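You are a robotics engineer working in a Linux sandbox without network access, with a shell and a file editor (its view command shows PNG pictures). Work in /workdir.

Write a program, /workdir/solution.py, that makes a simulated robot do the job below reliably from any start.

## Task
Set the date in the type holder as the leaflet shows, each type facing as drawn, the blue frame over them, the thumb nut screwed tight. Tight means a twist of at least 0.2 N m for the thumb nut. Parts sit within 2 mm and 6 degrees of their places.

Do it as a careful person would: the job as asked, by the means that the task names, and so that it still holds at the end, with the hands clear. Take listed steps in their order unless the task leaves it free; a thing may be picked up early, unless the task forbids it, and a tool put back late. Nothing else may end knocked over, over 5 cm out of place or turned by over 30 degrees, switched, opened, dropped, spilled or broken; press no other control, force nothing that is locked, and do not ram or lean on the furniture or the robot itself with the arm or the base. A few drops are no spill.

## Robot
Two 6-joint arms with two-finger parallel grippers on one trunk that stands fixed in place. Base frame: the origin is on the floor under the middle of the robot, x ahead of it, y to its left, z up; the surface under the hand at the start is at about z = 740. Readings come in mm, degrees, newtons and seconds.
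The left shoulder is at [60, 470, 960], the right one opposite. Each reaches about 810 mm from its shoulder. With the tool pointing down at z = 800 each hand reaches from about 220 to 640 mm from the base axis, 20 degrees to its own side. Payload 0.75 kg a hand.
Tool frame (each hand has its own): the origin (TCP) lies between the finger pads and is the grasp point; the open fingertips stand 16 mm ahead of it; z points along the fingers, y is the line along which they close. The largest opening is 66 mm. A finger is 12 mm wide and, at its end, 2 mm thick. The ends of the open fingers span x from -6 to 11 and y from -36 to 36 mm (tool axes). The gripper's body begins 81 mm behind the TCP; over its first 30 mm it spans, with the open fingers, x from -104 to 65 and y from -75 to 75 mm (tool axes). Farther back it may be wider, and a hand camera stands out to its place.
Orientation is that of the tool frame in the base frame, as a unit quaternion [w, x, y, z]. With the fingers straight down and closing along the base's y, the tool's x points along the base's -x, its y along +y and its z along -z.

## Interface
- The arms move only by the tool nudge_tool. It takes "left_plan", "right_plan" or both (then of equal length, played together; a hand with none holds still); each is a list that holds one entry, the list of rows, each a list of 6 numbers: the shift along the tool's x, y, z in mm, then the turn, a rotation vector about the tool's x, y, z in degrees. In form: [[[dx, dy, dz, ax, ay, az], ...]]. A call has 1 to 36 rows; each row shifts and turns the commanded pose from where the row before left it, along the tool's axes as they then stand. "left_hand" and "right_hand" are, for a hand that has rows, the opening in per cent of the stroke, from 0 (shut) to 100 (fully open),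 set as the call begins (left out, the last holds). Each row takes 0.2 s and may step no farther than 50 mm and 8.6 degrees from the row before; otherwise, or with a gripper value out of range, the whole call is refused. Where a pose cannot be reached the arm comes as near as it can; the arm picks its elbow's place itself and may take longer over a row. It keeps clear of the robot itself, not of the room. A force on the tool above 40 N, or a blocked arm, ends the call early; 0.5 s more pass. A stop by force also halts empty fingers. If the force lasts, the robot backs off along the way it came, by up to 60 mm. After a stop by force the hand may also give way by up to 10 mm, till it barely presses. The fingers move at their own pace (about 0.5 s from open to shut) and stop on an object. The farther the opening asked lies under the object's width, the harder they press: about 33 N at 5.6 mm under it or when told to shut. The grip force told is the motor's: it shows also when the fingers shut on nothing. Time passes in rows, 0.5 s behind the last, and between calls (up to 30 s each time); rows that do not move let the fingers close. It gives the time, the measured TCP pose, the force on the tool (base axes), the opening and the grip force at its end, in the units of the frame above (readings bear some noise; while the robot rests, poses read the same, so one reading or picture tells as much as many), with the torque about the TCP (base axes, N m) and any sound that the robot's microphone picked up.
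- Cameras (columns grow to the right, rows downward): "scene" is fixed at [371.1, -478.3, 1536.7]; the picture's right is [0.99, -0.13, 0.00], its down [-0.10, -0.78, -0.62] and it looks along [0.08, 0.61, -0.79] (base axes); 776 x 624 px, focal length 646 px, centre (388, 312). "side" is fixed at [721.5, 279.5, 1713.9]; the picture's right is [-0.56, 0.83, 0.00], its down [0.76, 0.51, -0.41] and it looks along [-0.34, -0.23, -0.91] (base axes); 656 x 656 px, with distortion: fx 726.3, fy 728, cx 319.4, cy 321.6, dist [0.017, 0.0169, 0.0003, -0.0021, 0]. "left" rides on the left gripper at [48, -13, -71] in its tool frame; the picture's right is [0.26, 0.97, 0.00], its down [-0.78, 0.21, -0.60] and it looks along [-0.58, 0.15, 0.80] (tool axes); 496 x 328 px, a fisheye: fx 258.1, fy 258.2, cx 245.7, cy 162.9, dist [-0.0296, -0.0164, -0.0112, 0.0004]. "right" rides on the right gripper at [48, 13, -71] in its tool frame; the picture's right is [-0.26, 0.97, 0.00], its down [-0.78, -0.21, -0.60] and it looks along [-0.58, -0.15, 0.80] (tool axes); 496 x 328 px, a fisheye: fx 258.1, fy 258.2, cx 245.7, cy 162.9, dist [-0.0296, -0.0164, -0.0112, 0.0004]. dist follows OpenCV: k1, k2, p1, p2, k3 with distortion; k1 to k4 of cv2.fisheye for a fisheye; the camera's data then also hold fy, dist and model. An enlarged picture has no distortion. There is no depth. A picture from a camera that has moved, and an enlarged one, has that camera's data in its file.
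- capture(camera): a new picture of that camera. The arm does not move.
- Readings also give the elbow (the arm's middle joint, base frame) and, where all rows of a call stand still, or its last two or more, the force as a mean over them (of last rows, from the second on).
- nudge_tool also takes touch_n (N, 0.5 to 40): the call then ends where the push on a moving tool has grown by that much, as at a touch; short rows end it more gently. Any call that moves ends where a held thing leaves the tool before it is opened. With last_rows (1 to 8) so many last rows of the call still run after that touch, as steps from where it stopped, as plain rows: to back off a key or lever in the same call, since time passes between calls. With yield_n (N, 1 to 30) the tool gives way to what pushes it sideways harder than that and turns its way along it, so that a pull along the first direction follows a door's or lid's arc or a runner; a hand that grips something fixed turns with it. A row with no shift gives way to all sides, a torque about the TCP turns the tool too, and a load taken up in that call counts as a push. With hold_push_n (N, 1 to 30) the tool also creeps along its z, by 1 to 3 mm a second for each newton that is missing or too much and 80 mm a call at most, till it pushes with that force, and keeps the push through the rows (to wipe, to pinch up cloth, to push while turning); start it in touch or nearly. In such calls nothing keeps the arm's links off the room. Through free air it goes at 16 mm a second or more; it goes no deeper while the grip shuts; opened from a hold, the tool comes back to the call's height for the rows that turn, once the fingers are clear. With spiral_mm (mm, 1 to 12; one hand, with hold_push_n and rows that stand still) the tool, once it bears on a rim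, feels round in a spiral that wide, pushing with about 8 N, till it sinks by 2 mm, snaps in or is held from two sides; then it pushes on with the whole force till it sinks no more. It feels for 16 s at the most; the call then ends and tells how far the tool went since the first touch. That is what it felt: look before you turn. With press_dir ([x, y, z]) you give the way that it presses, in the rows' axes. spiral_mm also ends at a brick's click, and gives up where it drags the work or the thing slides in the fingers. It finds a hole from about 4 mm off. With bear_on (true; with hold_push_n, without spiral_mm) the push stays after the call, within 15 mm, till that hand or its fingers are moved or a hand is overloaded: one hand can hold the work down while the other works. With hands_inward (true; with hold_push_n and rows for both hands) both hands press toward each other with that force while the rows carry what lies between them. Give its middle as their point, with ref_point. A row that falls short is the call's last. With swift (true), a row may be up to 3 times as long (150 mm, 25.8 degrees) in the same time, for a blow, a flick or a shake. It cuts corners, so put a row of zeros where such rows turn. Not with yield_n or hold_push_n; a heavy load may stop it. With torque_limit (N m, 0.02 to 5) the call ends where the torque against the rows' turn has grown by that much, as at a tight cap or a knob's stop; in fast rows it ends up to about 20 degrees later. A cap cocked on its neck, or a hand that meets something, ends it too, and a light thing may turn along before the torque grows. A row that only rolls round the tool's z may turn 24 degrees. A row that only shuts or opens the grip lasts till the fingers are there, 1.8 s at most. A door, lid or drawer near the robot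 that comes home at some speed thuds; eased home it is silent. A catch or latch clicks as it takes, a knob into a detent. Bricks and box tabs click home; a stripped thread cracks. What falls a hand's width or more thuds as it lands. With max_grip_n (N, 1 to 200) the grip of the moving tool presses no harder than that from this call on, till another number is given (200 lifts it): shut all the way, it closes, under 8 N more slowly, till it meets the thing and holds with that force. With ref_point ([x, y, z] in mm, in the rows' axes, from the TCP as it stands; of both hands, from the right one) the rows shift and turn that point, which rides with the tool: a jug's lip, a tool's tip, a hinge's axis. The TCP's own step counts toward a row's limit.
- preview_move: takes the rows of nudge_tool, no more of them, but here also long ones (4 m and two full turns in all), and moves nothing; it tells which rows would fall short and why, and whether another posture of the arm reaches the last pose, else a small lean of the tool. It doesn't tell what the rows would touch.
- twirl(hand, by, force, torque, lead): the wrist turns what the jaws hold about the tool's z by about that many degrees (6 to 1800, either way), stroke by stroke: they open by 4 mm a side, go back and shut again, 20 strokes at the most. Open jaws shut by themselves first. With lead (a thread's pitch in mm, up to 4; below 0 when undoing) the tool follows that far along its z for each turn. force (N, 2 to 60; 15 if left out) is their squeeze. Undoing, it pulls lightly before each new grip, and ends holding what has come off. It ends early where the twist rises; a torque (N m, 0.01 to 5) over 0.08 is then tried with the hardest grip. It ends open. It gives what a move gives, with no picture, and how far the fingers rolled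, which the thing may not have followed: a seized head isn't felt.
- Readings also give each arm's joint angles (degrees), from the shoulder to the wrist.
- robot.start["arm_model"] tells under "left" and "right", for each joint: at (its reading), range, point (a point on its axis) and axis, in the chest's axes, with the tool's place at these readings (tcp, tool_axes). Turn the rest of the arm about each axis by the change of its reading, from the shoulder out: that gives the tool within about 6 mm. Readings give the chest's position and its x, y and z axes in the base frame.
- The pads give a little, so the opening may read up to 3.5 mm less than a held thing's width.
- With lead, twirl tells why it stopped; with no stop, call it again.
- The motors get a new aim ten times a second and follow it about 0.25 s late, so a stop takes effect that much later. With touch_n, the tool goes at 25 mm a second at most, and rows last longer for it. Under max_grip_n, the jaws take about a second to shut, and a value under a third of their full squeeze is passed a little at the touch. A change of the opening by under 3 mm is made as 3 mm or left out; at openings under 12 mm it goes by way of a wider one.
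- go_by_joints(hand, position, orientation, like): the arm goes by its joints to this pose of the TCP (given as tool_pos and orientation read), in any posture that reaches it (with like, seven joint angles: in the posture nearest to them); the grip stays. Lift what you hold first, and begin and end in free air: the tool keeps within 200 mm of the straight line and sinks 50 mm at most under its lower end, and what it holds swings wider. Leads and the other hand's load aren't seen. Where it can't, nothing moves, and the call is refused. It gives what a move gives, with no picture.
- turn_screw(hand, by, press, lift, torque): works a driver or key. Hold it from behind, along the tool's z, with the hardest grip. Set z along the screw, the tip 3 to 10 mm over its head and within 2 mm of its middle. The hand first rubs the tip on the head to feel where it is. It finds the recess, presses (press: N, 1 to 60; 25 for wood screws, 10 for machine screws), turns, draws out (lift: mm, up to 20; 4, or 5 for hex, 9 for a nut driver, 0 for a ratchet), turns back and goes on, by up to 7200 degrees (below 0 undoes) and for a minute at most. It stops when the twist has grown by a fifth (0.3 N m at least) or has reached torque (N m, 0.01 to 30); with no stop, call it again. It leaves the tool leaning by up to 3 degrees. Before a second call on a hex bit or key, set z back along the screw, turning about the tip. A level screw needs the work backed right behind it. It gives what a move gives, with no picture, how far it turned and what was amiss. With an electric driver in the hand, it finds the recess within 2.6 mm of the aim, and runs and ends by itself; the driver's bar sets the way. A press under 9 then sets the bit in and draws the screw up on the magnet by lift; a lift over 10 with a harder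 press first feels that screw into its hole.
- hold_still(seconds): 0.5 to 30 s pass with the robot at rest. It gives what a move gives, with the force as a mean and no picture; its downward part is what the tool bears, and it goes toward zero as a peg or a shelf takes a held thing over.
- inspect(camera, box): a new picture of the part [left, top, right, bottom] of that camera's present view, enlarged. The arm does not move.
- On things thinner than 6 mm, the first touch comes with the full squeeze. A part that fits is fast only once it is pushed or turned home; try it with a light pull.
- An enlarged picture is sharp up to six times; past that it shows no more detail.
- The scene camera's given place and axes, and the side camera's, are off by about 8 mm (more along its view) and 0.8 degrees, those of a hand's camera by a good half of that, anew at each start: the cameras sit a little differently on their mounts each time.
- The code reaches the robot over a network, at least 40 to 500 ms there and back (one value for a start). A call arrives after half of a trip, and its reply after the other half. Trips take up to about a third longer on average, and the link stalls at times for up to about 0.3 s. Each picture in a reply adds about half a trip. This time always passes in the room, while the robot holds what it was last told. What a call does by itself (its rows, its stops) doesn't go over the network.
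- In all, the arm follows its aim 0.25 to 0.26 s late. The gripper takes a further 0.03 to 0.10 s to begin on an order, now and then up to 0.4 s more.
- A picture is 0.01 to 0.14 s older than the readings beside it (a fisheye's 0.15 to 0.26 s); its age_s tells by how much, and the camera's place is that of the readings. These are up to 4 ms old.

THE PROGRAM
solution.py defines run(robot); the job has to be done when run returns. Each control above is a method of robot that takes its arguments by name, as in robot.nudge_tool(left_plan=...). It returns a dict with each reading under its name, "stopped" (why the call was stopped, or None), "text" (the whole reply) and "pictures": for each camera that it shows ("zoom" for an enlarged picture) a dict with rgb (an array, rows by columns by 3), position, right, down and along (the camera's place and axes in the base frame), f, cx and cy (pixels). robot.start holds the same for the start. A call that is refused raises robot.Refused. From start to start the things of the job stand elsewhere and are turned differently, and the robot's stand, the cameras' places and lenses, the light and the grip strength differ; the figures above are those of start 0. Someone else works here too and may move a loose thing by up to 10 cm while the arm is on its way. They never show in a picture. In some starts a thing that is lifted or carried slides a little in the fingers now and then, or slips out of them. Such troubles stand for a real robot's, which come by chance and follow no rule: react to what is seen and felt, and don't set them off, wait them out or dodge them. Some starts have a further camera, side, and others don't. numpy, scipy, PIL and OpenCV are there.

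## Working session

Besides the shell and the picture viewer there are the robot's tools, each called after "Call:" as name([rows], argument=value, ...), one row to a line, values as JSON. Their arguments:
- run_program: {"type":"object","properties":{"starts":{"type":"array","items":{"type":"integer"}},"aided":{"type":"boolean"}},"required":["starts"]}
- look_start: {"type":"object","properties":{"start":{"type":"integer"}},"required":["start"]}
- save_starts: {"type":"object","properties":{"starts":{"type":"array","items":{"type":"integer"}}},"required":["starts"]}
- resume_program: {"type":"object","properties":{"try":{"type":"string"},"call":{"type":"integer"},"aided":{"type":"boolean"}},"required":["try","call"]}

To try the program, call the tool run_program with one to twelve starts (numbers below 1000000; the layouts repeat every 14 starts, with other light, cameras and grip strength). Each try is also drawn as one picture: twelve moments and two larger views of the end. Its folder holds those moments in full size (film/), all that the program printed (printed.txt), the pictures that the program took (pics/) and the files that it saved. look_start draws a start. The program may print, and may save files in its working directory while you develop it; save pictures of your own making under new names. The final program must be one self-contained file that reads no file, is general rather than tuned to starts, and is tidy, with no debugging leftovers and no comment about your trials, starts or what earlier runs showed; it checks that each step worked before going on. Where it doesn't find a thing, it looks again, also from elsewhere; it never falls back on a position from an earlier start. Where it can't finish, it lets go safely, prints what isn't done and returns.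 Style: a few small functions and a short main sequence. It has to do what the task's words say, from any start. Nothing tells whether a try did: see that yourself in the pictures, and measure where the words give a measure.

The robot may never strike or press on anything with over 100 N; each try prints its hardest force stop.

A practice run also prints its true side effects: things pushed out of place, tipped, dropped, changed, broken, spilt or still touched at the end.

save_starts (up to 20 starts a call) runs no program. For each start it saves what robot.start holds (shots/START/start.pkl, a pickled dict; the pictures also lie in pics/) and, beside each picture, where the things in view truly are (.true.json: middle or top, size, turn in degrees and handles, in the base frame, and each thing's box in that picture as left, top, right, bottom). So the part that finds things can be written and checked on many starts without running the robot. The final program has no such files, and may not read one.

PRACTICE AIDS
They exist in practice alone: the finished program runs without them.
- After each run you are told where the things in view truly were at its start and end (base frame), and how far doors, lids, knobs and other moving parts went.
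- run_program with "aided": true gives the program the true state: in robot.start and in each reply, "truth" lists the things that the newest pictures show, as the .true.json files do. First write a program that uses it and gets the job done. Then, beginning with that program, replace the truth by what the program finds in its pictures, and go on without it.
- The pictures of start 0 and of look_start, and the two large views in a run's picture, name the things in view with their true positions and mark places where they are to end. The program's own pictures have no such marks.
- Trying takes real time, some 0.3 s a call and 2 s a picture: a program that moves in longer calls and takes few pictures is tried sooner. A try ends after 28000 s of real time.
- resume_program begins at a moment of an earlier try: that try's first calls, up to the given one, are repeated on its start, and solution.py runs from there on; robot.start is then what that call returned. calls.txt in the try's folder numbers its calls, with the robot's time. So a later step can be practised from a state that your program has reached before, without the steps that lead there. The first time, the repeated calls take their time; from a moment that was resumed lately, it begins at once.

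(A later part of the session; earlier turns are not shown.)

```bash
cd /workdir; cat dev/p5_plan.py dev/p7_main.py
```

```text
# ---------------------------------------------------------------- grasps and plans

class Grasp(NamedTuple):
    tool: np.ndarray  # the tool's pose in the frame of the held thing
    width: float
    opening: int
    price: float
    skew: np.ndarray = np.eye(4)  # how the closing fingers turn the thing

    @property
    def approach(self):
        return self.skew @ self.tool


class Plan(NamedTuple):
    arm: Arm
    grasp: Grasp
    target: np.ndarray
    price: float


def grasps_at(point, yaws, tilts, depth, width, price=0, skew=(0, 0, 0), cant=0):
    """Grasps whose fingertips reach a depth past a point, tilted about the line along which they close.

    For the sake of reach they may also be canted toward one finger, or come askew and turn the thing as they close.
    """
    opening, skew = round(width + 15 + norm(skew) / 3.5), about(np.array(point), turn(*skew))
    return [Grasp(shift(*point) @ turn(z=yaw) @ turn(y=180 + tilt) @ turn(x=cant) @ shift(-1, 0, depth - TIP),
                  width, opening, price, skew) for yaw in yaws for tilt in tilts]


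def resting(shape, attitude):
    """A part that is turned so, with its middle over the origin and its lowest corner level with it."""
    x, y, _ = carry(attitude, [shape.middle])[0]
    return shift(-x, -y, -carry(attitude, shape.corners)[:, 2].min()) @ attitude


def type_grasps():
    """By the head, by the flat sides, skewed for far places; a fallen type also by the foot, shallowly or end to end."""
    grasps = grasps_at((0, 0, 23), (0, 180), UPRIGHT, 5.3, 19.3) + grasps_at((0, 0, 23), (0, 180), LEANING, 2, 19.3)
    grasps += grasps_at((0, 0, 16), (90, 270), UPRIGHT + LEANING + UPTURNED, 3, 15.4, 2)
    for skew, (yaw, width) in itertools.product((13, -13, 27, -27), ((0, 19.3), (90, 15.1))):
        grasps += grasps_at((0, 0, 23.5), (yaw, yaw + 180), (40, -40, 50, -50), 6, width, 30 + abs(skew), (0, 0, skew))
    grasps += grasps_at((0, 0, 7), (0, 180), UPTURNED, 2, 27.4, 10) + grasps_at((0, 0, 7), (0, 180), UPTURNED, -2.5, 27.4, 70)
    grasps += grasps_at((0, 0, 23), (0, 180), UPRIGHT + LEANING + UPTURNED, -1.5, 19.3, 80)
    for lie in LYING[TYPE][:4]:
        grasps += [g._replace(tool=inv(lie) @ g.tool) for g in grasps_at(lie[:3, 3] * UP, (0, 180), (0, 25, -25), 3, 29.5, 40)]
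    return grasps


def frame_grasps():
    """Across the frame, or by one bar if it lies askew. The fingertips come down to its underside."""
    grasps = []
    for x, tilt, cant in itertools.product((0, 15, -15, 30, -30), (*UPRIGHT, 30, -30), (0, 2.5, -2.5)):
        height = 5 * np.sin(np.radians(abs(tilt))) + 21 * np.sin(np.radians(abs(cant)))
        grasps += grasps_at((x, 0, height), (0, 180), [tilt], 0, 41.4, abs(x) + abs(tilt) / 2 + 6 * abs(cant), cant=cant)
    for x, y, tilt, skew in itertools.product((0, 25, -25), (16, -16), (0, 15, -15, 30, -30), (0, 18, -18, 36, -36)):
        height, price = 5 * np.sin(np.radians(abs(tilt))), 40 + abs(x) + abs(tilt) / 2 + abs(skew)
        grasps += grasps_at((x, y, height), (0, 180), [tilt], 0, 9.5, price, (skew, 0, 0))
    return grasps


UPRIGHT, LEANING, UPTURNED = ([s * tilt for tilt in range(least, most + 1, 10) for s in (1, -1)[:1 + bool(tilt)]]
                              for least, most in ((0, 20), (30, 70), (80, 150)))
# How parts may be let go on a side, and upright. A type may also be tipped so little that it rights itself.
LYING = {TYPE: [resting(TYPE, turn(x=x) @ turn(z=z)) for x in (90, 110) for z in (90, 270, 0, 180)],
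         NUT: [resting(NUT, turn(x=90) @ twin) for twin in NUT.twins]}
STANDING = {TYPE: [resting(TYPE, turn(*way)) for way in ((0, 0), (0, 17), (0, -17), (25, 0), (-25, 0))], NUT: [np.eye(4)]}
GRASPS = {
    TYPE: type_grasps(),
    FRAME: frame_grasps(),
    NUT: grasps_at((0, 0, 6), range(0, 360, 30), UPRIGHT + LEANING + UPTURNED, 2.5, 27),
    HOLDER: [grasp for x in (0, 30, -30, 60, -60, 90, -90)
             for grasp in grasps_at((x, 0, 12), (0, 180), range(-50, 51, 10), 3, 47.6, abs(x) / 3)],
}
VIEWS = np.array([turn(z=yaw) @ turn(y=180 + tilt) @ shift(back / 5, 0, -back)
                  for yaw in range(0, 360, 15) for tilt in (0, 20, -20, 40, -40) for back in (110, 160, 220, 300)])
CARRY, STAND_OFF = 56.0, 55.0  # how high things are carried; from how far the hand first looks at them


def lean(tools):
    return np.degrees(np.arccos(np.clip(-tools[..., 2, 2], -1, 1)))


def strain(arm, tools, least=8):
    """A price for holding the tool at each pose and just above it; infinite with less than the least leeway."""
    read = arm.as_read(tools)
    spare = np.minimum(leeway(arm.side, read), leeway(arm.side, shift(z=CARRY) @ read) + 6)
    price = 1.5 * np.maximum(24 - spare, 0) + 30 * np.maximum(8 - spare, 0) + 0.3 * lean(tools)
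    return np.where((spare > least) & (lean(tools) < 56), price, np.inf)


def crowding(tool, gap, things):
    """A price for how near the open hand comes to things on its way in and out. It may only brush a small part."""
    hand, poses = hand_shape(round(gap)), np.array([tool @ shift(z=-back) for back in (0, 25, STAND_OFF)])
    large = clearance(hand, poses, [thing for thing in things if thing.shape not in (TYPE, NUT)]).min()
    room = min(large, clearance(hand, poses, [thing for thing in things if thing.shape in (TYPE, NUT)]).min())
    berth = clearance(hand, poses, [thing for thing in things if thing.shape is LEAFLET], 0).min()
    trespass = max(10 - clearance(BODY, tool[None], [OTHER_KIT], 0)[0], 0)
    price = 4 * max(9 - room, 0) + 60 * max(2 - room, 0) + 30 - berth + 15 * trespass
    return price if large > 2 and room > -3 else np.inf


def cheapest(plans):
    return sorted((plan for plan in plans if plan and plan.price < np.inf), key=lambda plan: plan.price)


def viewpoint(arm, point, heading, things):
    """The best place to look at a point from, with the fingers to both sides of a heading."""
    tools = shift(*point) @ VIEWS
    prices = strain(arm, tools) + 0.2 * norm(VIEWS[:, :3, 3]) + 40 * np.abs(tools[:, :3, 1] @ heading)
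    for k in np.argsort(prices)[:np.isfinite(prices).sum()]:
        if clearance(hand_shape(STROKE), tools[k:k + 1], [*things, OTHER_KIT])[0] > 25:
            return Plan(arm, None, tools[k], prices[k])


def takes(arms, thing, others):
    """The ways to take a thing, cheapest first."""
    plans, grasps = [], GRASPS.get(thing.shape, GRASPS[HOLDER])
    tools = thing.pose @ np.array([grasp.approach for grasp in grasps])
    for arm in arms:
        for grasp, tool, price in zip(grasps, tools, strain(arm, tools, 0)):
            if price < np.inf:
                price += grasp.price + crowding(tool, grasp.opening, others) + 25 * arm.setbacks[id(grasp)]
                plans.append(Plan(arm, grasp, None, price))
    return cheapest(plans)


def fittings(arms, step, holder, others):
    """The ways to fit a step's part, cheapest first. Their targets are in the holder's frame."""
    plans, seat, nut = [], holder.pose @ step.seat, step.shape is NUT
    if nut and rolling_room(seat[None], others)[0] < 3:
        return []
    for arm, grasp, twin in itertools.product(arms, GRASPS[step.shape], step.shape.twins):
        tool = seat @ twin @ grasp.tool
        if lean(tool) < (1 if nut else 21) and grasp.width > 18 and grasp.price < 70 and strain(arm, tool) < np.inf:
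            price = strain(arm, tool) + 0.7 * lean(tool) + crowding(tool, grasp.width + 8, others)
            if nut:  # the camera should look along the holder, and the wrist have some way to roll
                price += 60 * (1 - tool[:3, 0] @ seat[:3, 0]) + max(arm.joints_for(tool)[5], 0) / 20
            plans.append(Plan(arm, grasp, step.seat @ twin, price))
    return cheapest(plans)


def rolling_room(seats, others):
    """How far the hand stays from the stand, and from near the leaflet, as it rolls right round over each seat."""
    tools = seats[:, None] @ np.array(attitudes(range(0, 360, 20))) @ GRASPS[NUT][0].tool
    leaflets = [Thing(LEAFLET, thing.pose @ shift(y=-10)) for thing in others if thing.shape is LEAFLET]
    return clearance(hand_shape(40), tools.reshape(-1, 4, 4), leaflets, 0).reshape(len(seats), -1).min(1)


def direct_plans(ways_in, ways_out):
    """The ways to take a part and fit it with the same grasp."""
    return [b._replace(price=a.price + b.price) for a in ways_in for b in ways_out if a.arm is b.arm and a.grasp is b.grasp]


def staging_plan(thing, ways_in, onward, others, spots, lie=np.eye(4)):
    """The cheapest way to set a part down, lying so, on one of the free spots where one of the onward ways can take it."""
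    ways_in = [way for way in ways_in if lean(lie @ way.grasp.tool) < 56][:40]
    if not (ways_in and onward and len(spots)):
        return None
    turns, best = np.array(attitudes(range(0, 360, 20))), Plan(None, None, None, np.inf)
    poses = (np.array([shift(x, y, TABLE) for x, y, _ in spots])[:, None] @ turns).reshape(-1, 4, 4)
    places = np.repeat(spots[:, 2] + 0.03 * norm(spots[:, :2] - thing.middle[:2]), len(turns)) + 0.6 * apart(lie, np.eye(4))[1]
    places[np.abs(carry(poses, thing.shape.corners)[..., 1]).max(1) > SIDE - 40] = np.inf
    nexts = np.array([strain(way.arm, poses @ way.grasp.tool) + way.price + way.grasp.price for way in onward])
    prices = np.array([way.price + strain(way.arm, poses @ lie @ way.grasp.tool) for way in ways_in]) + places + nexts.min(0)
    for i, k in zip(*np.unravel_index(np.argsort(prices, axis=None)[:400], prices.shape)):
        if prices[i, k] >= best.price - 3:
            break
        way, then, target = ways_in[i], onward[nexts[:, k].argmin()], poses[k] @ lie
        price = prices[i, k] + crowding(target @ way.grasp.tool, way.grasp.opening + 10, others)
        price += crowding(poses[k] @ then.grasp.tool, then.grasp.opening + 10, others)
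        if price < best.price and clearance(thing.shape, target[None], others, 0)[0] > 12:
            best = way._replace(target=target, price=price)
    return best if best.arm else None


def from_above(arms, shape):
    """Plain ways to take a part up again. They are dear, since it may then have to be set down once more."""
    return [Plan(arm, GRASPS[shape][0], None, 150) for arm in arms]


def turning(arms, shape, lie, goals):
    """The ways to take a part that was let go lying so, such that it can be let go as one of the goals lies."""
    def serves(grasp):
        tools = shift(450, 0, TABLE) @ np.array(goals) @ grasp.tool
        return any(crowding(tool, grasp.opening, []) < np.inf for tool in tools if lean(tool) < 51)
    lie = resting(shape, levelled(lie, lie[:3, 3]))
    grasps = [grasp for grasp in GRASPS[shape] if lean(lie @ grasp.tool) < 51 and grasp.skew[0, 0] == 1 and serves(grasp)]
    return [Plan(arm, grasp._replace(tool=lie @ grasp.tool), None, 150) for arm in arms for grasp in grasps]


def between(A, B, steps):
    """Poses from A to B, both included, with the origin on a straight line."""
    twist = as_vector(B @ inv(A))[3:]
    return np.array([placed(turn(*twist * k) @ A, A[:3, 3] + (B - A)[:3, 3] * k) for k in np.linspace(0, 1, steps + 1)])


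def drag_plan(arms, holder, steps, next_arms, others):
    """The cheapest way to drag the holder to where the next step can be done by its arms, best also the later ones."""
    moves = np.array(list(itertools.product(range(-195, 61, 15), range(-165, 166, 15), range(-60, 61, 12))))
    poses = np.array([placed(turn(z=a) @ holder.pose, holder.pose[:3, 3] + (x, y, 0)) for x, y, a in moves])
    prices = 0.12 * norm(moves[:, :2]) + 0.2 * np.abs(moves[:, 2])
    for k, step in enumerate(steps):
        tools = [poses @ step.seat @ turn(z=a) @ GRASPS[step.shape][0].tool for a in (0, 180)]
        price = np.min([strain(arm, tool) for arm in (arms if k else next_arms) for tool in tools], axis=0)
        prices += np.minimum(price, 40) if k else 2 * price
    prices[(np.abs(carry(poses, HOLDER.corners)[..., 1]).max(1) > SIDE) | (norm(moves) < 25)] = np.inf
    ways, plans = takes(arms, holder, others)[:12], []
    berth = min(12, clearance(HOLDER, holder.pose[None], others, 0)[0] - 1)
    for k in np.argsort(prices)[:1500]:
        if prices[k] == np.inf or len(plans) > 40:
            break
        if min(clearance(HOLDER, poses[k:k + 1], others, 0)[0], rolling_room(poses[k:k + 1] @ STEPS[-1].seat, others)[0]) > 14:
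            path = between(holder.pose, poses[k], 12)
            for way in ways if clearance(HOLDER, path, others, 0).min() > berth else ():
                tools = path @ way.grasp.tool
                price = strain(way.arm, tools).max() + max(crowding(tool, STROKE, others) for tool in tools[4::4])
                plans += cheapest([way._replace(target=poses[k], price=way.price + prices[k] + price)])
    return min(plans, key=lambda plan: plan.price, default=None)


# ---------------------------------------------------------------- the job

def candidates(table):
    """The loose parts that the next step may use, sure ones if there are any. A fallen type may prove to be one.

    After a mishap, whichever lies on the holder comes first, as it may be in the way.
    """
    parts, holders = table.all(table.step.shape), table.all(assembly(table.done))
    parts = ([part for part in parts if table.wary and clearance(part.shape, part.pose[None], holders, 0)[0] < 3]
             or [part for part in parts if part.glyph == table.step.glyph]
             or [part for part in parts if not part.glyph and part.pose[2, 2] < 0.9])
    return [part for part in parts if not part.doubted] or parts


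def views(table):
    """Where to look from: near the doubted parts and the clues, near the holder, and then all over the table."""
    parts = sorted(table.all(table.step.shape), key=lambda part: not part.glyph)
    clues = sorted(table.clues, key=lambda point: norm(point[:2] - (400, 0)))[:2]
    unknown = [Thing(UNKNOWN, shift(x, y, TABLE)) for x, y, _ in clues]
    points = [part.middle for part in parts if part.doubted] + clues
    for point in points + [thing.middle for thing in table.all(assembly(table.done))]:
        yield from cheapest(viewpoint(arm, point, np.zeros(3), table.things + unknown) for arm in table.arms)[:1]
    for x, y in ((420, -260), (420, 260), (400, -40), (300, -380), (300, 120)):
        yield Plan(table.arms[y < 0], None, shift(x, y, TABLE + 200) @ turn(y=180), 0)


def look_around(table):
    """Looks with the hands' cameras till the holder and the next part are known for sure."""
    for view in views(table):
        if table.holder and not all(part.doubted for part in candidates(table)):
            break
        view.arm.grip(STROKE)
        view.arm.travel(view.target, table.things)
        note("LOOK", view.arm.side, as_vector(view.target))
        table.search(view.arm.side, view.arm.look(), [view.arm.fingers])
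        view.arm.park(table.things)
    if not (table.holder and candidates(table)):
        raise Failed("a part was not found")


def look_over(table):
    """Brings what is known of the table, and each arm's bearing, up to date."""
    table.survey()
    if not table.holder:
        look_around(table)
    for arm in 2 * table.arms:
        if table.holder and (arm.landmark is None or apart(arm.landmark, table.holder.pose)[0] > 15):
            take_bearing(arm, table.holder, table.besides(table.holder))
            table.survey()
    look_around(table)


def stagings(table, part, ways_in, ways_out):
    """The ways to set a part down better, cheapest first: upright, else on a side, else as it lies but with more room."""
    def plans(lies, goals=None):
        return cheapest(staging_plan(part, ways_in, turning(table.arms, shape, lie, goals) if goals else onward,
                                     table.besides(part), spots, lie) for lie in lies)
    shape, spots, onward = part.shape, table.free_spots(), ways_out[:12] + from_above(table.arms, part.shape)
    if shape is FRAME or part.pose[2, 2] > 0.9:
        return plans([np.eye(4)])
    return (plans(STANDING[shape]) or plans(LYING[shape], STANDING[shape])
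            or plans([resting(shape, levelled(part.pose, part.middle))], LYING[shape]))


def next_move(table):
    """The next move, its thing and its plan: to fit the part, else to set it down better, else to drag the holder."""
    step, holder, arms, moves = table.step, table.holder, table.arms, []
    for part in candidates(table):
        ways_in, ways_out = takes(arms, part, table.besides(part)), fittings(arms, step, holder, table.besides(part))
        if ways_out and step.shape is NUT and sits(part, holder.pose @ step.seat):
            return tighten, part, ways_out[0]
        moves += [(plan.price, fit, part, plan) for plan in direct_plans(ways_in, ways_out) if part.glyph == step.glyph]
        if ways_in and ways_out and all(price > 100 for price, *_ in moves):
            moves += [(plan.price + 40, set_down, part, plan) for plan in stagings(table, part, ways_in, ways_out)]
    if moves:
        return min(moves, key=lambda move: move[0])[1:]
    if any(takes(arms, part, [thing for thing in table.besides(part) if thing is not holder]) for part in candidates(table)):
        next_arms = {way.arm for way in ways_in if step.shape is FRAME} or arms
        if plan := drag_plan(arms, holder, STEPS[table.done:], next_arms, table.besides(holder)):
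            return drag, holder, plan
    raise Failed("there is no way to reach the part and its seat")


def advance(table):
    """Looks at the table and makes one move toward the next step."""
    look_over(table)
    holder, step = table.holder, table.step
    for part in candidates(table):
        if step.shape is not NUT and part.glyph == step.glyph and sits(part, holder.pose @ step.seat):
            return table.tick_off(part)
    move, thing, plan = next_move(table)
    note("MOVE", table.done, move.__name__, thing.shape, thing.glyph, thing.middle, plan.arm.side, plan.price, lean(thing.pose @ plan.grasp.tool), plan.grasp.width, as_vector(plan.target))
    arm = plan.arm
    others = table.things = table.besides(thing)
    if move is drag:
        return drag(arm, holder, plan, others)
    if move is not tighten:
        fetch(arm, thing, plan, others)
        if move is set_down:
            set_down(arm, plan.target, others)
            table.nut_top = plan.target[:3, 2] if step.shape is NUT else UP
            return
        fit(arm, holder, plan.target, others)
    if step.shape is not NUT:
        check_seat(arm, holder, step)
    elif not tighten(arm, holder, plan, others):
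        slid_down = arm.origin[2, 3] - holder.pose[2, 3] < NUT_SEAT + 3
        table.nut_top = -UP if slid_down else UP
        raise Failed("the nut is upside down" if slid_down else "the nut does not take the thread")
    table.tick_off(thing)


def withdraw(arm, table):
    """Sets down what the hand still holds, frees the fingers and parks the arm."""
    if arm.load:
        arm.relax()
    if arm.load and arm.gap > 6:
        lift(arm)
        way = Plan(arm, Grasp(inv(arm.load.pose), arm.gap, arm.gap + 15, 0), None, 0)
        load = Thing(arm.load.shape, arm.pose @ arm.load.pose)
        plan = staging_plan(load, [way], from_above(table.arms, load.shape), table.things, table.free_spots())
        set_down(arm, plan.target if plan else arm.origin, table.things)
    arm.load = None
    if arm.reply[arm.side + "_grip_force"] > 5:
        let_go(arm, 14)
    if arm.pose[2, 3] < TABLE + 95:
        arm.glide(shift(z=TABLE + 100 - arm.pose[2, 3]) @ arm.pose)
    if not arm.calibrated:
        arm.grip(STROKE)
        arm.calibrate()
    arm.park(table.things)


def attempt(table, action):
    """Does something and tells whether it went well. If not, all that was known is checked again later."""
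    try:
        action(table)
        return True
    except (Failed, table.robot.Refused, ValueError, IndexError) as trouble:
        note("FAILED", str(trouble))
        print(f"Setback: {trouble}.")
        table.view, table.wary = None, True
        for arm in table.arms:
            if not arm.parked:
                arm.forget()
        return False


def clear_hands(table):
    for arm in table.arms:
        if not arm.parked:
            withdraw(arm, table)


def run(robot):
    table, tries = Table(robot), collections.Counter()
    while any(attempt(table, clear_hands) for _ in range(4)) and table.done < len(STEPS) and tries[table.done] < 16:
        tries[table.done] += 1
        attempt(table, advance)
    left = [step.name for step in STEPS[table.done:]]
    print("Not done: " + ", ".join(left) if left else "The date is set, the frame is on and the nut is tight.")
```

```bash
cd /workdir; cat dev/p6_work.py; cat dev/wrap.py
```

```text
# ---------------------------------------------------------------- handling the parts

def take_bearing(arm, holder, others):
    """Finds how far the tool's true pose is from its reading, by a good look at the holder."""
    point, arm.landmark = carry(holder.pose, [(0, 0, 20)])[0], holder.pose
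    if view := viewpoint(arm, point, holder.pose[:3, 0], others + [holder]):
        arm.grip(STROKE)
        arm.travel(view.target, others + [holder])
        picture = arm.look(point, 150)
        pose, found = locate(picture, holder.shape, holder.pose, 45, [arm.fingers, *others])
        if found > 0.7:
            arm.register(pose, holder.pose)
        note("sight", holder.shape, found, arm, picture, pose, [arm.fingers, *others])
        note("BEARING", arm.side, found, view.price, lean(view.target), norm(view.target[:3, 3] - point), arm.offset, as_vector(arm.twist)[3:])
        arm.park(others + [holder])


def spot(picture, thing, span, blockers):
    """Finds a thing near its pose, as locate does. One that stood level still does, unless the picture says otherwise."""
    pose, found = thing.pose, 0.0
    if abs(thing.pose[2, 2]) > 0.99:
        pose, found = locate(picture, thing.shape, levelled(thing.pose, thing.middle), span, blockers, LEVEL)
    if found < 0.85 and thing.shape in (TYPE, FRAME, NUT):
        tilted = locate(picture, thing.shape, thing.pose, span, blockers)
        pose, found = tilted if tilted[1] > found + 0.08 else (pose, found)
    return pose, found


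def sight(arm, thing, others, span, point, radius):
    """Finds a resting thing, and the load, in the hand camera's picture of what lies within a radius of a point."""
    picture = arm.look(point, radius)
    blockers = [arm.fingers] + ([find_load(arm, picture)] if arm.load else []) + others
    pose, found = spot(picture, thing, span, blockers)
    note("sight", thing.shape, found, arm, picture, pose, blockers, thing.pose)
    if found < 0.6 or apart(pose, thing.pose)[1] > 20 or abs(Thing(thing.shape, pose).middle - thing.middle)[2] > 22:
        raise Failed("a part is not where it was")
    if thing.glyph and span > 5:
        glyph, upright = read_glyph(picture, pose, blockers)
        if glyph and (glyph != thing.glyph or apart(upright, pose)[1] > 90):
            raise Failed("a type is not the one expected")
    thing.pose = pose
    return picture


def find_load(arm, picture):
    """Measures how the load lies in the fingers; returns it with its pose in the room."""
    shape, expected = arm.load.shape, arm.pose @ arm.load.pose
    pose, found = fit_edges(picture, shape, expected, [arm.fingers], 7, LEVEL if shape is NUT else FREE)
    if found < (0.7 if shape is NUT else 0.8):
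        poses = [arm.pose @ shift(z=8) @ turn(y=a) @ shift(z=d - 8) @ arm.load.pose for a in range(-24, 25, 6) for d in (-4, 0, 4)]
        starts, shrink = slide_onto_edges(picture, shape, poses, 8, [arm.fingers], 4)
        slipped = [fit_edges(picture, shape, start, [arm.fingers], 3 * shrink + 2) for start in starts]
        pose, found = max([fit for fit in slipped if fit[1] > found + 0.06], key=lambda fit: fit[1], default=(pose, found))
    note("load", shape, found, arm, picture, pose, [arm.fingers])
    if found < 0.55:
        raise Failed("the part is not in the fingers as it should be")
    arm.load.pose = inv(arm.pose) @ pose
    return Thing(shape, pose)


def take(arm, thing, plan, others):
    """Brings the open fingers round a thing, looking at it on the way, and shuts them."""
    def tool(back):
        return thing.pose @ plan.grasp.approach @ shift(z=-back)

    def look(span, margin):
        sight(arm, thing, others, span, tool(-10)[:3, 3], min(thing.shape.radius, 70) + margin)
    planned = thing.middle
    arm.grip(plan.grasp.opening + 8)
    arm.travel(shift(z=15) @ tool(STAND_OFF), others + [thing])
    look(30, 35)
    if norm(thing.middle - planned) > 22 and strain(arm, tool(0)) + crowding(tool(0), plan.grasp.opening, others) == np.inf:
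        raise Failed("a part has been moved")
    arm.glide(tool(26))
    look(7, 10)
    arm.grip(plan.grasp.opening)
    arm.settle(tool(22), 1.5)
    arm.glide(tool(3), 5)
    look(4, 8)
    for within in (0.8, 1.6):
        arm.settle(tool(0), within, tries=5)
    if apart(arm.pose, tool(0))[0] > 7 or thing.shape is FRAME and arm.pose[2, 3] > tool(0)[2, 3] + 2.8:
        raise Failed("the hand did not get to the part")
    arm.grip(0)
    note("grip", arm.gap, plan.grasp.width, as_vector(inv(tool(0)) @ arm.pose))
    if not plan.grasp.width - 2.5 < arm.gap < plan.grasp.opening - 12:
        raise Failed("the fingers did not close on the part as planned")
    seen, centred = inv(arm.pose) @ thing.pose @ plan.grasp.skew, inv(plan.grasp.tool)
    return Thing(thing.shape, placed(centred, seen[:3, 3] * [1, 0, 1] + centred[:3, 3] * [0, 1, 0]), thing.glyph)


def fetch(arm, thing, plan, others):
    arm.setbacks[id(plan.grasp)] += 1
    arm.load, arm.origin = take(arm, thing, plan, others), thing.pose
    arm.setbacks[id(plan.grasp)] -= 1
    lift(arm)


def lift(arm):
    """Raises the load to the height at which it is carried."""
    lowest = carry(arm.pose @ arm.load.pose, arm.load.shape.corners)[:, 2].min()
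    arm.glide(shift(z=max(TABLE + CARRY - lowest, 5)) @ arm.pose)


def lower(arm, pose):
    """Lowers the load slowly toward a pose; returns where its origin came to rest."""
    path = between(arm.pose, pose @ inv(arm.load.pose), int(apart(arm.pose @ arm.load.pose, pose)[0] / 2.5) + 1)
    arm.follow([arm.joints_for(tool) for tool in path[1:]], learn=False)
    return (arm.pose @ arm.load.pose)[:3, 3]


def let_go(arm, extra):
    """Opens the fingers a little and draws them back."""
    arm.relax()
    arm.grip(arm.gap + extra)
    arm.load = None
    arm.glide(arm.pose @ shift(z=-30), 6)


def set_down(arm, pose, others):
    """Carries the load to a pose on the table and leaves it there."""
    arm.travel(shift(z=CARRY) @ pose @ inv(arm.load.pose), others)
    with contextlib.suppress(Failed):
        find_load(arm, arm.look(carry(arm.pose, [(0, 0, 14)])[0], min(arm.load.shape.radius, 70) + 8))
    arm.settle(shift(z=18) @ pose @ inv(arm.load.pose), 2.0, tries=3)
    for depth in (7, 14, 21, 28):
        above = lower(arm, shift(z=-depth) @ pose)[2] - pose[2, 3]
        note("set down", depth, above)
        if above > 4.5 - depth:
            break
    if above > 14:
        raise Failed("the part did not come down on the table")
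    let_go(arm, 15)


def hover(arm, holder, seat, height, within):
    """Steers the load, by sight, to a height above its seat in the holder."""
    near = False
    for _ in range(5):
        tool = holder.pose @ shift(z=height) @ seat @ inv(arm.load.pose)
        if leeway(arm.side, arm.as_read(tool)) < -3:
            raise Failed("the seat is out of reach with the part as it lies in the fingers")
        arm.settle(tool, within, arm.load.pose[:3, 3], 5)
        if near:
            return
        sight_seat(arm, holder, seat, height, 4)
        distance, angle = apart(holder.pose @ shift(z=height) @ seat, arm.pose @ arm.load.pose)
        near = distance < 4 * within + 1 and angle < 2 * within + 1
        note("hover", height, as_vector(inv(holder.pose @ shift(z=height) @ seat) @ arm.pose @ arm.load.pose))
    raise Failed("the hand did not come to rest over the holder")


def sight_seat(arm, holder, seat, height, span):
    point = (holder.pose @ seat)[:3, 3] + UP * (10 + height / 2)
    sight(arm, holder, [], span, point, (75 if arm.load.shape is FRAME else 46) + span)


def press_home(arm, seat):
    """Lowers the load into its seat step by step; if it catches, the hand feels round once. Tells whether it got there."""
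    height, felt = (arm.pose @ arm.load.pose)[2, 3] - seat[2, 3], False
    for _ in range(9):
        before, height = height, lower(arm, shift(z=max(height - 7.5, -5)) @ seat)[2] - seat[2, 3]
        caught = height > before - 2.5
        note("press", height, as_vector(inv(seat) @ arm.pose @ arm.load.pose))
        if height < (1 if not caught else 2.2 if arm.load.shape is NUT else 4):
            return True
        if caught and felt:
            break
        if caught:
            arm.feel_round()
            x, y, z = (arm.pose @ arm.load.pose)[:3, 3]
            seat, height, felt = placed(seat, (x, y, seat[2, 3])), z - seat[2, 3], True
    return False


def fit(arm, holder, seat, others):
    """Carries the load to the holder, lowers it into its seat and lets go."""
    shape = arm.load.shape
    entry = {TYPE: 14, FRAME: 21, NUT: 8}[shape]
    arm.travel(holder.pose @ shift(z=entry + 30) @ seat @ inv(arm.load.pose), others)
    sight_seat(arm, holder, seat, entry + 22, 30)
    hover(arm, holder, seat, entry + 22, 1.3)
    for _ in range(3):
        hover(arm, holder, seat, entry, 0.7)
        if press_home(arm, holder.pose @ seat):
            break
        arm.glide(holder.pose @ shift(z=entry + 3) @ seat @ inv(arm.load.pose), 4)
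    else:
        raise Failed("the part did not go into its seat")
    if shape is NUT:
        arm.screw()
    let_go(arm, 9)


def check_seat(arm, holder, step):
    """Looks whether the part that was just let go sits in its seat."""
    shape, seat = step.shape, step.seat
    part = Thing(shape, holder.pose @ seat)
    picture = sight(arm, holder, [part], 6, part.middle, 85 if shape is FRAME else 50)
    part.pose, found = spot(picture, Thing(shape, holder.pose @ seat), 3, [arm.fingers, holder])
    note("sight", part.shape, found, arm, picture, part.pose, [arm.fingers, holder], holder.pose @ seat)
    if found < 0.5 or not sits(part, holder.pose @ seat):
        raise Failed("the part does not sit in its seat")


def sits(part, seat):
    """Whether a part is in its seat. The nut may be anywhere along the stud."""
    aside, above, angle = {TYPE: (3, 4.5, 6), FRAME: (3, 4.5, 2), NUT: (15, 14, 30)}[part.shape]
    miss = part.middle - Thing(part.shape, seat).middle
    turned = min(apart(part.pose @ twin, seat)[1] for twin in part.shape.twins)
    return norm(miss[:2]) < aside and abs(miss[2]) < above and turned < angle


def drag(arm, holder, plan, others):
    """Slides the holder over the table to another place."""
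    take(arm, holder, plan, others)
    distance, angle = apart(holder.pose, plan.target)
    path = between(holder.pose, plan.target, int(max(distance / 5, angle / 2)) + 1) @ inv(holder.pose) @ arm.pose
    arm.haul(path[1:])
    note("dragged", apart(arm.pose, path[-1]))
    let_go(arm, 18)


def grip_nut(arm, nut):
    """Winds the open hand back and grips the nut on the stud, centred and square to its lobes."""
    arm.follow(list(np.linspace(arm.q, [*arm.q[:5], -145], 5)[1:]), learn=False)
    picture = arm.look(nut.middle, 28)
    pose, found = locate(picture, NUT, nut.pose, 8, [arm.fingers], LEVEL)
    note("sight", NUT, found, arm, picture, pose, [arm.fingers], nut.pose)
    if found < 0.5:
        raise Failed("the nut is not on the stud")
    nut.pose = levelled(pose, pose[:3, 3])
    tools = [nut.pose @ twin @ GRASPS[NUT][0].tool for twin in NUT.twins]
    arm.settle(min(tools, key=lambda tool: apart(tool, arm.pose)[1]), 0.7, tries=5)
    arm.grip(0)
    if not 24 < arm.gap < 29:
        raise Failed("the fingers did not close on the nut")


def nip_up(arm, nut):
    """Grips the nut afresh and turns it by small steps till it is tight or the fingers ride over its lobes. Returns the twist."""
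    friction = arm.roll()
    grip_nut(arm, nut)
    twists, gaps = [0], [arm.gap]
    while len(twists) < 15 and max(twists) < TIGHT and gaps[-1] < min(gaps) + 0.6:
        twists.append(arm.roll() - friction)
        gaps.append(arm.gap)
    note("nip", friction, np.round(twists, 2).tolist(), gaps, arm.reply[arm.side + "_grip_force"])
    arm.grip(41)
    return max(twists)


def tighten(arm, holder, plan, others):
    """Runs the nut down stroke by stroke till it is snug, then nips it up. Tells whether it did.

    A nut that only ever spins is left in the fingers, to be taken off again.
    """
    def look(span, radius):
        point = carry(holder.pose, [(STUD_X / 2, 0, FRAME_SEAT)])[0]
        sight(arm, holder, [Thing(NUT, holder.pose @ plan.target)], span, point, radius)
    tool = plan.target @ plan.grasp.tool
    arm.grip(41)
    arm.travel(holder.pose @ shift(z=STAND_OFF + 15) @ tool, others)
    look(30, 110)
    arm.settle(holder.pose @ shift(z=20) @ tool, 1.5)
    look(7, 80)
    nut, snug = Thing(NUT, holder.pose @ plan.target), []
    for _ in range(14):
        grip_nut(arm, nut)
        snug.append(arm.screw())
        note("stroke", nut.pose[2, 3] - holder.pose[2, 3] - NUT_SEAT, snug[-1], arm.gap, arm.q[5], arm.reading[:3, 3], arm.reply[arm.side + "_contact_force"])
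        arm.grip(41)
        if snug[-1] and nip_up(arm, nut) > ENOUGH and nut.pose[2, 3] - holder.pose[2, 3] < NUT_SEAT + 4.5:
            return True
    if any(snug):
        raise Failed("the nut did not get tight")
    grip_nut(arm, nut)
    arm.load, arm.origin = Thing(NUT, inv(arm.pose) @ nut.pose), nut.pose
    return False


"""dev helpers: notes, overlays, truth."""
import main,cv2,numpy as np,time,pickle
from main import *
np.set_printoptions(precision=1,suppress=True,linewidth=200)
NAMES={id(v):k for k,v in vars(main).items() if isinstance(v,Shape)}
N=[0];LOG=open('log.txt','w');ROBOT=[None]
def draw(P,sh,T,bl=(),im=None):
    im=P.rgb[...,::-1].copy() if im is None else im
    for u in outline(P,sh,T,bl)[1]: cv2.circle(im,tuple((u*16).astype(int)),14,(0,0,255),-1,cv2.LINE_AA,4)
    return im
def fmt(a):
    if isinstance(a,Shape): return NAMES.get(id(a),'shape')
    if isinstance(a,(float,np.floating)): return f'{a:.2f}'
    if isinstance(a,tuple): return '('+' '.join(map(fmt,a))+')'
    return str(a)
def note(*a):
    if a[0] in('sight','load'):
        tag,sh,found,arm,P,T,bl=a[:7];N[0]+=1
        d=[] if len(a)<8 else ['moved',np.r_[Thing(sh,T).middle-Thing(sh,a[7]).middle,as_vector(T@inv(a[7]))[3:]]]
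        cv2.imwrite(f'o{N[0]:03d}_{tag}.jpg',draw(P,sh,T,bl))
        a=(tag,N[0],arm.side,sh,found,'gap',arm.gap,'in tool',as_vector(inv(arm.pose)@T)[:3],*d)
    if a[0]=='examine':
        tag,sh,found,g,P,T,bl=a;N[0]+=1
        cv2.imwrite(f'o{N[0]:03d}_{tag}.jpg',draw(P,sh,T,bl) if T is not None else P.rgb[...,::-1])
        a=(tag,N[0],sh,found,g,None if T is None else as_vector(T))
    print(f'[{ROBOT[0].n}]' if ROBOT[0] else '',*map(fmt,a),file=LOG,flush=True)
main.note=note
class Spy:
    def __init__(s,r): s.r=r;s.start=r.start;s.Refused=r.Refused;s.n=0;s.last=r.start;ROBOT[0]=s
    def __getattr__(s,k):
        def f(**kw):
            s.last=getattr(s.r,k)(**kw);s.n+=1
            odd=[l for l in s.last['text'].split('\n') if l and not l.startswith(('left_','right_','chest','time_s','left joints allow','right joints allow','stops so far'))]
            if odd and k not in('capture','inspect'): print(f'[{s.n}] REPLY',k,' | '.join(odd)[:300],file=LOG,flush=True)
            return s.last
        return f
GL=dict(one='1',two='2',three='3',five='5',seven='7',kay='K')
def things_of(truth):
    out=[]
    for t in (truth['things'] if isinstance(truth,dict) else truth):
        n=t['name'];W=shift(*t['centre'][:2],t['foot_top_z'][0])@turn(z=t['yaw'])
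        if n=='type holder': out.append(Thing(HOLDER,W@shift(32.5)))
        elif n.endswith(' type'): out.append(Thing(TYPE,W,GL[n.split()[1]]))
        elif n=='thumb nut': out.append(Thing(NUT,W))
        elif n=='blue clamp frame': out.append(Thing(FRAME,W))
        elif n=='frame rest': out.append(Thing(REST,W))
        elif n=='type board': out.append(Thing(BOARD,W))
    return out
def true_spots(things):
    g=np.array([(x,y) for x in range(270,620,15) for y in range(-400,401,15)],float)
    P=np.c_[g,np.full(len(g),TABLE+3)]
    room=np.min([t.shape.distance(carry(inv(t.pose),P)) for t in things],axis=0)
    return np.c_[g,0.5*np.maximum(60-room,0)+0.2*np.maximum(330-g[:,0],0)][room>28]
_follow=Arm.follow
def follow(s,path,learn=True,**o):
    q0=s.q;d=s.drift.copy();_follow(s,path,learn,**o)
    with open('follow.txt','a') as f: print(ROBOT[0].n,int(s.side=='left'),int(learn),len(path),*np.r_[q0,path[-1],path[-1] if s.aim is None else joints(s.side,s.aim),s.q,d].round(3),file=f)
Arm.follow=follow

def resumed(robot,s):
    st=dict(robot.start);p=pickle.load(open(f'/workdir/shots/{s}/start.pkl','rb'));st['pictures']=p['pictures'];now=dict(st)
    robot.start=p;A={k:Arm(robot,k) for k in SHOULDER}
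    for a in A.values(): a.reply=now
    return A
def park(a,things):
    a.twist=np.eye(4);a.offset=np.zeros(3)
    a.travel(tool_pose(a.side,np.array([80 if a.side=='right' else -80,-30,135,0,75,0.])),things)

def compare(found,true):
    """errors of found things against the truth"""
    out=[];left=list(found)
    for t in true:
        c=[f for f in left if f.shape is t.shape or (t.shape is HOLDER and f.shape.radius>130 and f.shape is not LEAFLET)]
        f=min(c,key=lambda f:norm(f.middle-t.middle),default=None)
        name=t.glyph or fmt(t.shape)
        if f is None or norm(f.middle-t.middle)>50: out.append(name+':MISSING');continue
        left.remove(f);tw=list(t.shape.twins)+([turn(z=180)] if t.shape in(BOARD,REST) else [])
        ang=min(apart(f.pose@w,t.pose)[1] for w in tw)
        out.append(f"{name}{'' if f.glyph==t.glyph else '='+str(f.glyph)}:{norm((f.middle-t.middle)[:2]):.0f}/{(f.middle-t.middle)[2]:.0f}/{ang:.0f}")
    return ' '.join(out+[f'EXTRA {fmt(f.shape)}{f.glyph}{f.middle}' for f in left if f.shape is not LEAFLET])

import hashlib
REC=[None]
def sid(sh):
    if id(sh) in NAMES: return NAMES[id(sh)]
    for d in range(8):
        if assembly(d) is sh: return ('assembly',d)
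    for g in range(70):
        if finger_shape(g) is sh: return ('finger_shape',g)
def unsid(n): return getattr(main,n) if isinstance(n,str) else getattr(main,n[0])(n[1])
def record(kind,P,sh,T,span,bl,res):
    REC[0]=REC[0] or open('rec.pkl','wb')
    pickle.dump(dict(kind=kind,n=ROBOT[0].n,o=N[0]+1,h=hashlib.md5(np.ascontiguousarray(P.rgb).tobytes()).hexdigest(),cam=P.pose,shape=sid(sh),pose=T,span=span,bl=[(sid(b.shape),b.pose) for b in bl],res=res),REC[0]);REC[0].flush()
_locate=main.locate;DEPTH=[0]
def locate_rec(P,sh,T,span,bl,trust=FREE):
    DEPTH[0]+=1
    try: res=_locate(P,sh,T,span,bl,trust)
    finally: DEPTH[0]-=1
    if ROBOT[0] and not DEPTH[0]: record('locate',P,sh,T,span,bl,res)
    return res
main.locate=locate_rec
_find_load=main.find_load
def find_load_rec(arm,P):
    if ROBOT[0]: record('load',P,arm.load.shape,arm.pose@arm.load.pose,0,[arm.fingers],None)
    before=arm.load.pose;res=_find_load(arm,P);d=as_vector(arm.load.pose@inv(before));d[:3]=carry(arm.load.pose,[arm.load.shape.middle])[0]-carry(before,[arm.load.shape.middle])[0]
    if norm(d[:3])>2.5 or norm(d[3:])>3.5: note('SLID',d)
    return res
main.find_load=find_load_rec
_tick=Table.tick_off
def tick(s,part): _tick(s,part);note('DONE',s.done)
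Table.tick_off=tick

def resume_run(robot,done,upto=7,limit=16):
    robot=Spy(robot);st=dict(robot.start);st['pictures']={k:robot.capture(camera=k)['pictures'][k] for k in SHOULDER};robot.start=st
    table,tries=Table(robot),collections.Counter();table.done=done;table.wary=True
    while any(attempt(table, clear_hands) for _ in range(4)) and table.done < upto and tries[table.done] < limit:
        tries[table.done] += 1
        attempt(table, advance)
    print('done',table.done)

def stress(robot,chance=0.3,most=3):
    """lets the load fall on purpose now and then, to practise the recovery"""
    rng=np.random.default_rng(int(abs(robot.start['left_tool_pos'][0]*1000+robot.start['right_tool_pos'][1]*10)));n=[0];send=Arm.send;travel=Arm.travel;flag=[0]
    def tr(s,pose,things):
        flag[0]=bool(s.load) and n[0]<most and rng.random()<chance
        try: travel(s,pose,things)
        finally: flag[0]=0
    def sd(s,rows,**o):
        if not flag[0]: return send(s,rows,**o)
        flag[0]=0;n[0]+=1;k=max(1,int(len(rows)*rng.uniform(.35,.95)));send(s,rows[:k],**o)
        note('DROP',s.load.shape,(s.pose@s.load.pose)[:3,3]);s.grip(s.gap+12);s.grip(0);s.aim=None
        raise Failed('dropped on purpose')
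    Arm.send=sd;Arm.travel=tr;main.run(Spy(robot))
```

```bash
cd /workdir; cat dev/p4_survey.py
```

```text
# ---------------------------------------------------------------- finding the things on the table

GRID = np.array([[(x, y, TABLE) for y in range(-480, 481, 10)] for x in range(200, 701, 10)], float)
NEAR = 330.0  # a camera nearer than this sees a part well


def table_colour(view):
    rgb, pixels = view.rgb.astype(np.float32), view.pixels(GRID[8:-8, 8:-8])
    rgb = sample(rgb, pixels)[view.shows(pixels)] if view.shows(pixels).sum() > 50 else rgb.reshape(-1, 3)
    return np.median(rgb[rgb.sum(1) >= np.percentile(rgb.sum(1), 60)], axis=0)


def colours(picture, table):
    """Masks for the colours of the job's things, judged against the table's own. Grey is colder than a shadow."""
    rgb = cv2.GaussianBlur(picture.rgb.astype(np.float32), (0, 0), 0.7)
    red, green, blue = np.moveaxis(np.log((rgb + 8) / (table + 8)), 2, 0)
    a, b = red - green, green - blue
    return {"table": (np.abs(a) < 0.06) & (np.abs(b - 0.02) < 0.09) & (green > -0.55),
            "brass": (b > 0.17) & (b > 2 * a + 0.07) & (a > -0.1) & (green > -1),
            "wood": (a > 0.09) & (a < 0.27) & (b > 0.03) & (b < 2 * a),
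            "red": (a > 0.3) & (b < 0.35),
            "blue": (b < -0.3) & (a < -0.1),
            "grey": (green < np.where(b < -0.06, -0.15, -0.7)) & (np.abs(a) < 0.2) & (np.abs(b + 0.1) < 0.2)}


def silhouette(picture, things, grow):
    """The pixels that the things cover, and those within so many more."""
    mask = np.zeros(picture.rgb.shape[:2], np.uint8)
    for thing in things:
        for solid in thing.shape.solids:
            cv2.fillConvexPoly(mask, cv2.convexHull(picture.pixels(carry(thing.pose, solid)).round().astype(np.int32)), 1)
    return cv2.dilate(mask, np.ones((2 * grow + 1, 2 * grow + 1), np.uint8)) > 0


def patches(picture, mask, across, screens):
    """The patches of a mask that are so many mm across and lie on the open table, with their middles, largest first."""
    solid = cv2.morphologyEx(mask.astype(np.uint8), cv2.MORPH_OPEN, np.ones((3, 3)))
    _, labels, stats, middles = cv2.connectedComponentsWithStats(solid)
    for k in 1 + np.argsort(-stats[1:, 4]):
        point = picture.on_level(middles[k], TABLE + 13)
        size, screened = stats[k, 4] ** 0.5 / picture.scale(point), any(s.hides(point[None], picture.eye)[0] for s in screens)
        if 215 < point[0] < 800 and abs(point[1]) < SIDE + 130 and across[0] < size < across[1] and not screened:
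            yield labels == k, middles[k]


def meeting_point(picture, pixel, supports):
    """Where the line of sight through a pixel comes near one of the supports, or else the table."""
    points = np.linspace(picture.on_level(pixel, TABLE + 55), picture.on_level(pixel, TABLE + 13), 22)
    near = [thing.shape.distance(carry(inv(thing.pose), points)) < 7 for thing in supports]
    return points[np.any([*near, np.arange(22) == 21], axis=0).argmax()]


def attitudes(yaws, tilts=(np.eye(4),)):
    return [turn(z=yaw) @ tilt for yaw in yaws for tilt in tilts]


class Kind(NamedTuple):
    """How a kind of thing is found."""
    shape: Shape
    colour: str
    across: tuple  # the least and the most that its patch of that colour measures
    anchor: tuple  # the point of the shape at the patch's middle
    ways: list  # the ways in which it may lie, the usual ones first


FALLEN = [turn(**{axis: angle}) for axis in "xy" for angle in (25, 45, 65, 90, 105, 180, -25, -45, -65, -90, -105)]
PROPPED = [turn(x=x) @ turn(y=y) for x in (0, 20, -20, 40, -40) for y in (0, 9, -9) if x or y]
FLAT = attitudes(range(0, 180, 2))
KINDS = [Kind(HOLDER, "red", (15, 45), (-140, 0, 13), [attitudes(range(0, 360, 2))]),
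         Kind(FRAME, "blue", (35, 110), (0, 0, 0), [FLAT, attitudes(range(0, 180, 4), PROPPED)]),
         Kind(BOARD, "wood", (70, 180), (0, 0, 8), [FLAT]),
         Kind(REST, "wood", (60, 125), (0, 0, 8), [FLAT]),
         Kind(TYPE, "brass", (13, 60), (0, 0, 14), [attitudes(range(0, 180, 8)), attitudes(range(0, 180, 12), FALLEN)]),
         Kind(NUT, "grey", (12, 34), (0, 0, 7), [attitudes((0, 10, 20)), attitudes(range(0, 360, 15), FALLEN[:4])])]


def examine(picture, mask, kind, point, blockers):
    """The thing of that kind near a point in an enlarged picture, if there is one. It should fill its patch of colour."""
    mm, merit, best = picture.scale(point), 0.6, None
    for ways, raised in itertools.product(kind.ways, (0, 15)):
        poses = shift(*point + unit(picture.eye - point) * raised) @ np.array(ways) @ shift(*-np.array(kind.anchor))
        for pose, found in fits(picture, kind.shape, poses, 22, blockers, 5 + len(ways) // 30):
            glyph, pose = read_glyph(picture, pose, blockers) if kind.shape is TYPE else (None, pose)
            thing = Thing(kind.shape, pose, glyph)
            inner, outer = (silhouette(picture, [thing], int(width * mm)) for width in (1, 7))
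            spill = (mask & outer & ~inner).sum() / (inner.sum() + 1)
            filled = kind.shape is not NUT or (mask & inner).sum() > 0.5 * inner.sum()
            shown = len(outline(picture, kind.shape, pose, blockers)[0]) > 0.4 * len(outline(picture, kind.shape, pose)[0])
            if filled and shown and found > 0.55 and found - spill + 0.3 * bool(glyph) > merit:
                merit, best = found - spill + 0.3 * bool(glyph), thing
        if merit > (0.95 if kind.shape is TYPE else 0.7):
            break
    note("examine", kind.shape, merit, best and best.glyph, picture, best and best.pose, blockers)
    return best


def ground(thing, eye, supports):
    """Squares a thing up with the table and slides it along the line of sight till it rests.

    Tells whether that is about where its size in the picture puts it. From near, the size guides better in case of doubt.
    """
    level, way, distance = levelled(thing.pose, thing.middle), unit(thing.middle - eye), norm(thing.middle - eye)
    thing.pose = level if apart(level, thing.pose)[1] < 9 else thing.pose
    drop = (TABLE - carry(thing.pose, thing.shape.points)[:, 2].min()) / min(way[2], -0.05)
    poses = np.array([shift(*way * (drop - back)) @ thing.pose for back in range(80)])
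    free = clearance(thing.shape, shift(z=-6.5) @ poses, supports, 0) > -4
    back = min(np.flatnonzero(np.diff(np.r_[0, free]) > 0), key=lambda back: abs(drop - back), default=0)
    unsure = abs(drop - back) > 12 or back > 9 and thing.shape is not FRAME
    thing.pose = poses[int(np.clip(drop, 0, 79)) if distance < NEAR and unsure else back]
    return abs(drop - back) < 25 + 0.1 * distance


def same(old, new):
    """Whether two findings are of one thing."""
    alike = old.doubted or old.glyph and old.glyph == new.glyph
    return old.shape is new.shape and (new.shape is not TYPE or norm(old.middle - new.middle) < (35 if alike else 14))


class Table:
    """The arms, what is known of the things on the table, and how many of the steps are done."""

    def __init__(self, robot):
        self.robot, self.arms = robot, [Arm(robot, side) for side in SHOULDER]
        self.things, self.done = [], 0
        self.view = None  # the scene camera's picture at the last survey
        self.clues = []  # where that picture has the next part's colour but no part was made out
        self.wary = False  # whether something has gone wrong in this step
        self.nut_top = UP  # which way the nut's top is taken to face, as its two faces look alike

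    def all(self, *shapes):
        return [thing for thing in self.things if thing.shape in shapes]

    def besides(self, thing):
        return [other for other in self.things if other is not thing]

    @property
    def step(self):
        return STEPS[self.done]

    @property
    def holder(self):
        return next(iter(self.all(assembly(self.done))), None)

    @property
    def seated(self):
        return [Thing(step.shape, self.holder.pose @ step.seat) for step in STEPS[:self.done] if self.holder]

    def tick_off(self, part):
        """Counts a step as done. The holder, which now has the part in it, is to be found anew."""
        self.things = [thing for thing in self.besides(part) if thing is not self.holder]
        self.done, self.wary = self.done + 1, False
        for arm in self.arms:
            arm.setbacks.clear()

    def capture(self):
        return Picture(self.robot.capture(camera="scene")["pictures"]["scene"])

    def survey(self):
        """Keeps the things that look the same as before to the scene camera, and finds the others."""
        before, self.view = self.view, self.capture()
        changed = norm(self.view.tone - (before or self.view).tone) > 25
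        self.things = [thing for thing in self.things if before and changed[silhouette(self.view, [thing], 1)].sum()
                       <= 0.03 * silhouette(self.view, [thing], 1).sum()]
        if not self.all(LEAFLET):
            self.find_leaflet()
        self.clues = self.search("scene", self.view)

    def find_leaflet(self):
        places = itertools.product(range(680, 900, 50), range(-250, 251, 50), range(-120, -59, 4))
        poses = [shift(x, y, TABLE) @ turn(z=yaw) for x, y, yaw in places]
        pose, found = fits(self.view, LEAFLET, poses, 40, keep=8, grain=3.5)[0]
        note("examine", LEAFLET, found, None, self.view, pose, [])
        if found > 0.7 and ground(leaflet := Thing(LEAFLET, pose), self.view.eye, []):
            self.things.append(leaflet)

    def search(self, camera, view, fingers=()):
        """Looks closely at each patch of a picture that may be a thing not yet known. Returns the clues that are left."""
        table, clues, bases = table_colour(view), [], (BOARD, REST, FRAME, assembly(self.done))
        masks = colours(view, table)
        for kind in KINDS:
            kind = kind._replace(shape=bases[-1]) if kind.shape is HOLDER else kind
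            known = [thing for thing in self.things if not (fingers and thing.doubted)]
            wanted = kind.shape is TYPE or all(thing.shape is not kind.shape for thing in known + self.seated)
            beneath = bases if kind.shape in (TYPE, FRAME, self.step.shape) else bases[:2] if kind.shape is NUT else ()
            supports = [thing for thing in known if thing.shape in beneath]
            covers = [thing for thing in [*known, *self.seated, *fingers] if thing.shape not in (*beneath, LEAFLET)]
            mask = cv2.morphologyEx(masks[kind.colour].astype(np.uint8), cv2.MORPH_CLOSE, np.ones((3, 3))) > 0
            mask &= ~silhouette(view, fingers if kind.shape is FRAME else covers, 3)
            while wanted and (patch := next(patches(view, mask, kind.across, self.all(LEAFLET)), None)):
                region, point = patch[0], meeting_point(view, patch[1], supports)
                picture = enlarge(self.robot, camera, view, point, norm(kind.shape.corners - kind.anchor).max() + 26)
                unknown = colours(picture, table)[kind.colour] & ~silhouette(picture, covers, 6)
                thing = examine(picture, unknown, kind, point, [*known, *fingers])
                if thing and (region & silhouette(view, [thing], 2)).sum() > 0.25 * region.sum():
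                    region = silhouette(view, [thing], 3)
                    if self.admit(thing, view, masks["wood"], supports):
                        known, covers, wanted = known + [thing], covers + [thing], kind.shape is TYPE
                elif kind.shape is self.step.shape:
                    clues.append(point)
                mask &= ~region
        return clues

    def admit(self, thing, view, wood, supports):
        """Puts a thing that was seen on the list, unless it is known for sure already or can't be there."""
        on_wood = thing.shape is FRAME and thing.pose[2, 2] > 0.98 and wood[silhouette(view, [thing], 8)].mean() > 0.05
        if on_wood and not self.all(REST) and ground(rest := Thing(REST, thing.pose @ shift(z=-16)), view.eye, []):
            self.things.append(rest)
            thing.pose = rest.pose @ shift(z=16)
        elif not ground(thing, view.eye, supports):
            return False
        twins = [old for old in self.things + self.seated if same(old, thing)]
        if not all(old.doubted for old in twins):
            return False
        if thing.shape is NUT and thing.pose[:3, 2] @ self.nut_top < -0.3:
            thing.pose = thing.pose @ about(NUT.middle, turn(x=180))
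        unread, askew = thing.shape is TYPE and not thing.glyph, np.abs(thing.pose[2, :3]).max() < 0.999
        sought = (thing.shape, thing.glyph) == (self.step.shape, self.step.glyph)
        thing.doubted = (unread or askew or sought and self.wary) and norm(thing.middle - view.eye) > NEAR
        self.things = [old for old in self.things if old not in twins] + [thing]
        return True

    def free_spots(self):
        """Places where the scene camera now sees bare table, each with a price for how narrow it is."""
        view = self.capture()
        pixels, mask = view.pixels(GRID), colours(view, table_colour(view))["table"] & ~silhouette(view, self.all(LEAFLET), 3)
        bare = (sample(cv2.blur(mask.astype(np.float32), (5, 5)), pixels) > 0.6) & view.shows(pixels)
        room = 10 * cv2.distanceTransform(np.pad(bare, 1).astype(np.uint8), cv2.DIST_L2, 5)[1:-1, 1:-1]
        spots = np.dstack([GRID[..., :2], 0.5 * np.maximum(65 - room, 0) + 0.2 * np.maximum(330 - GRID[..., 0], 0)])
        return spots[1::2, ::2][((room > 32) & (GRID[..., 0] > 265))[1::2, ::2]]
```

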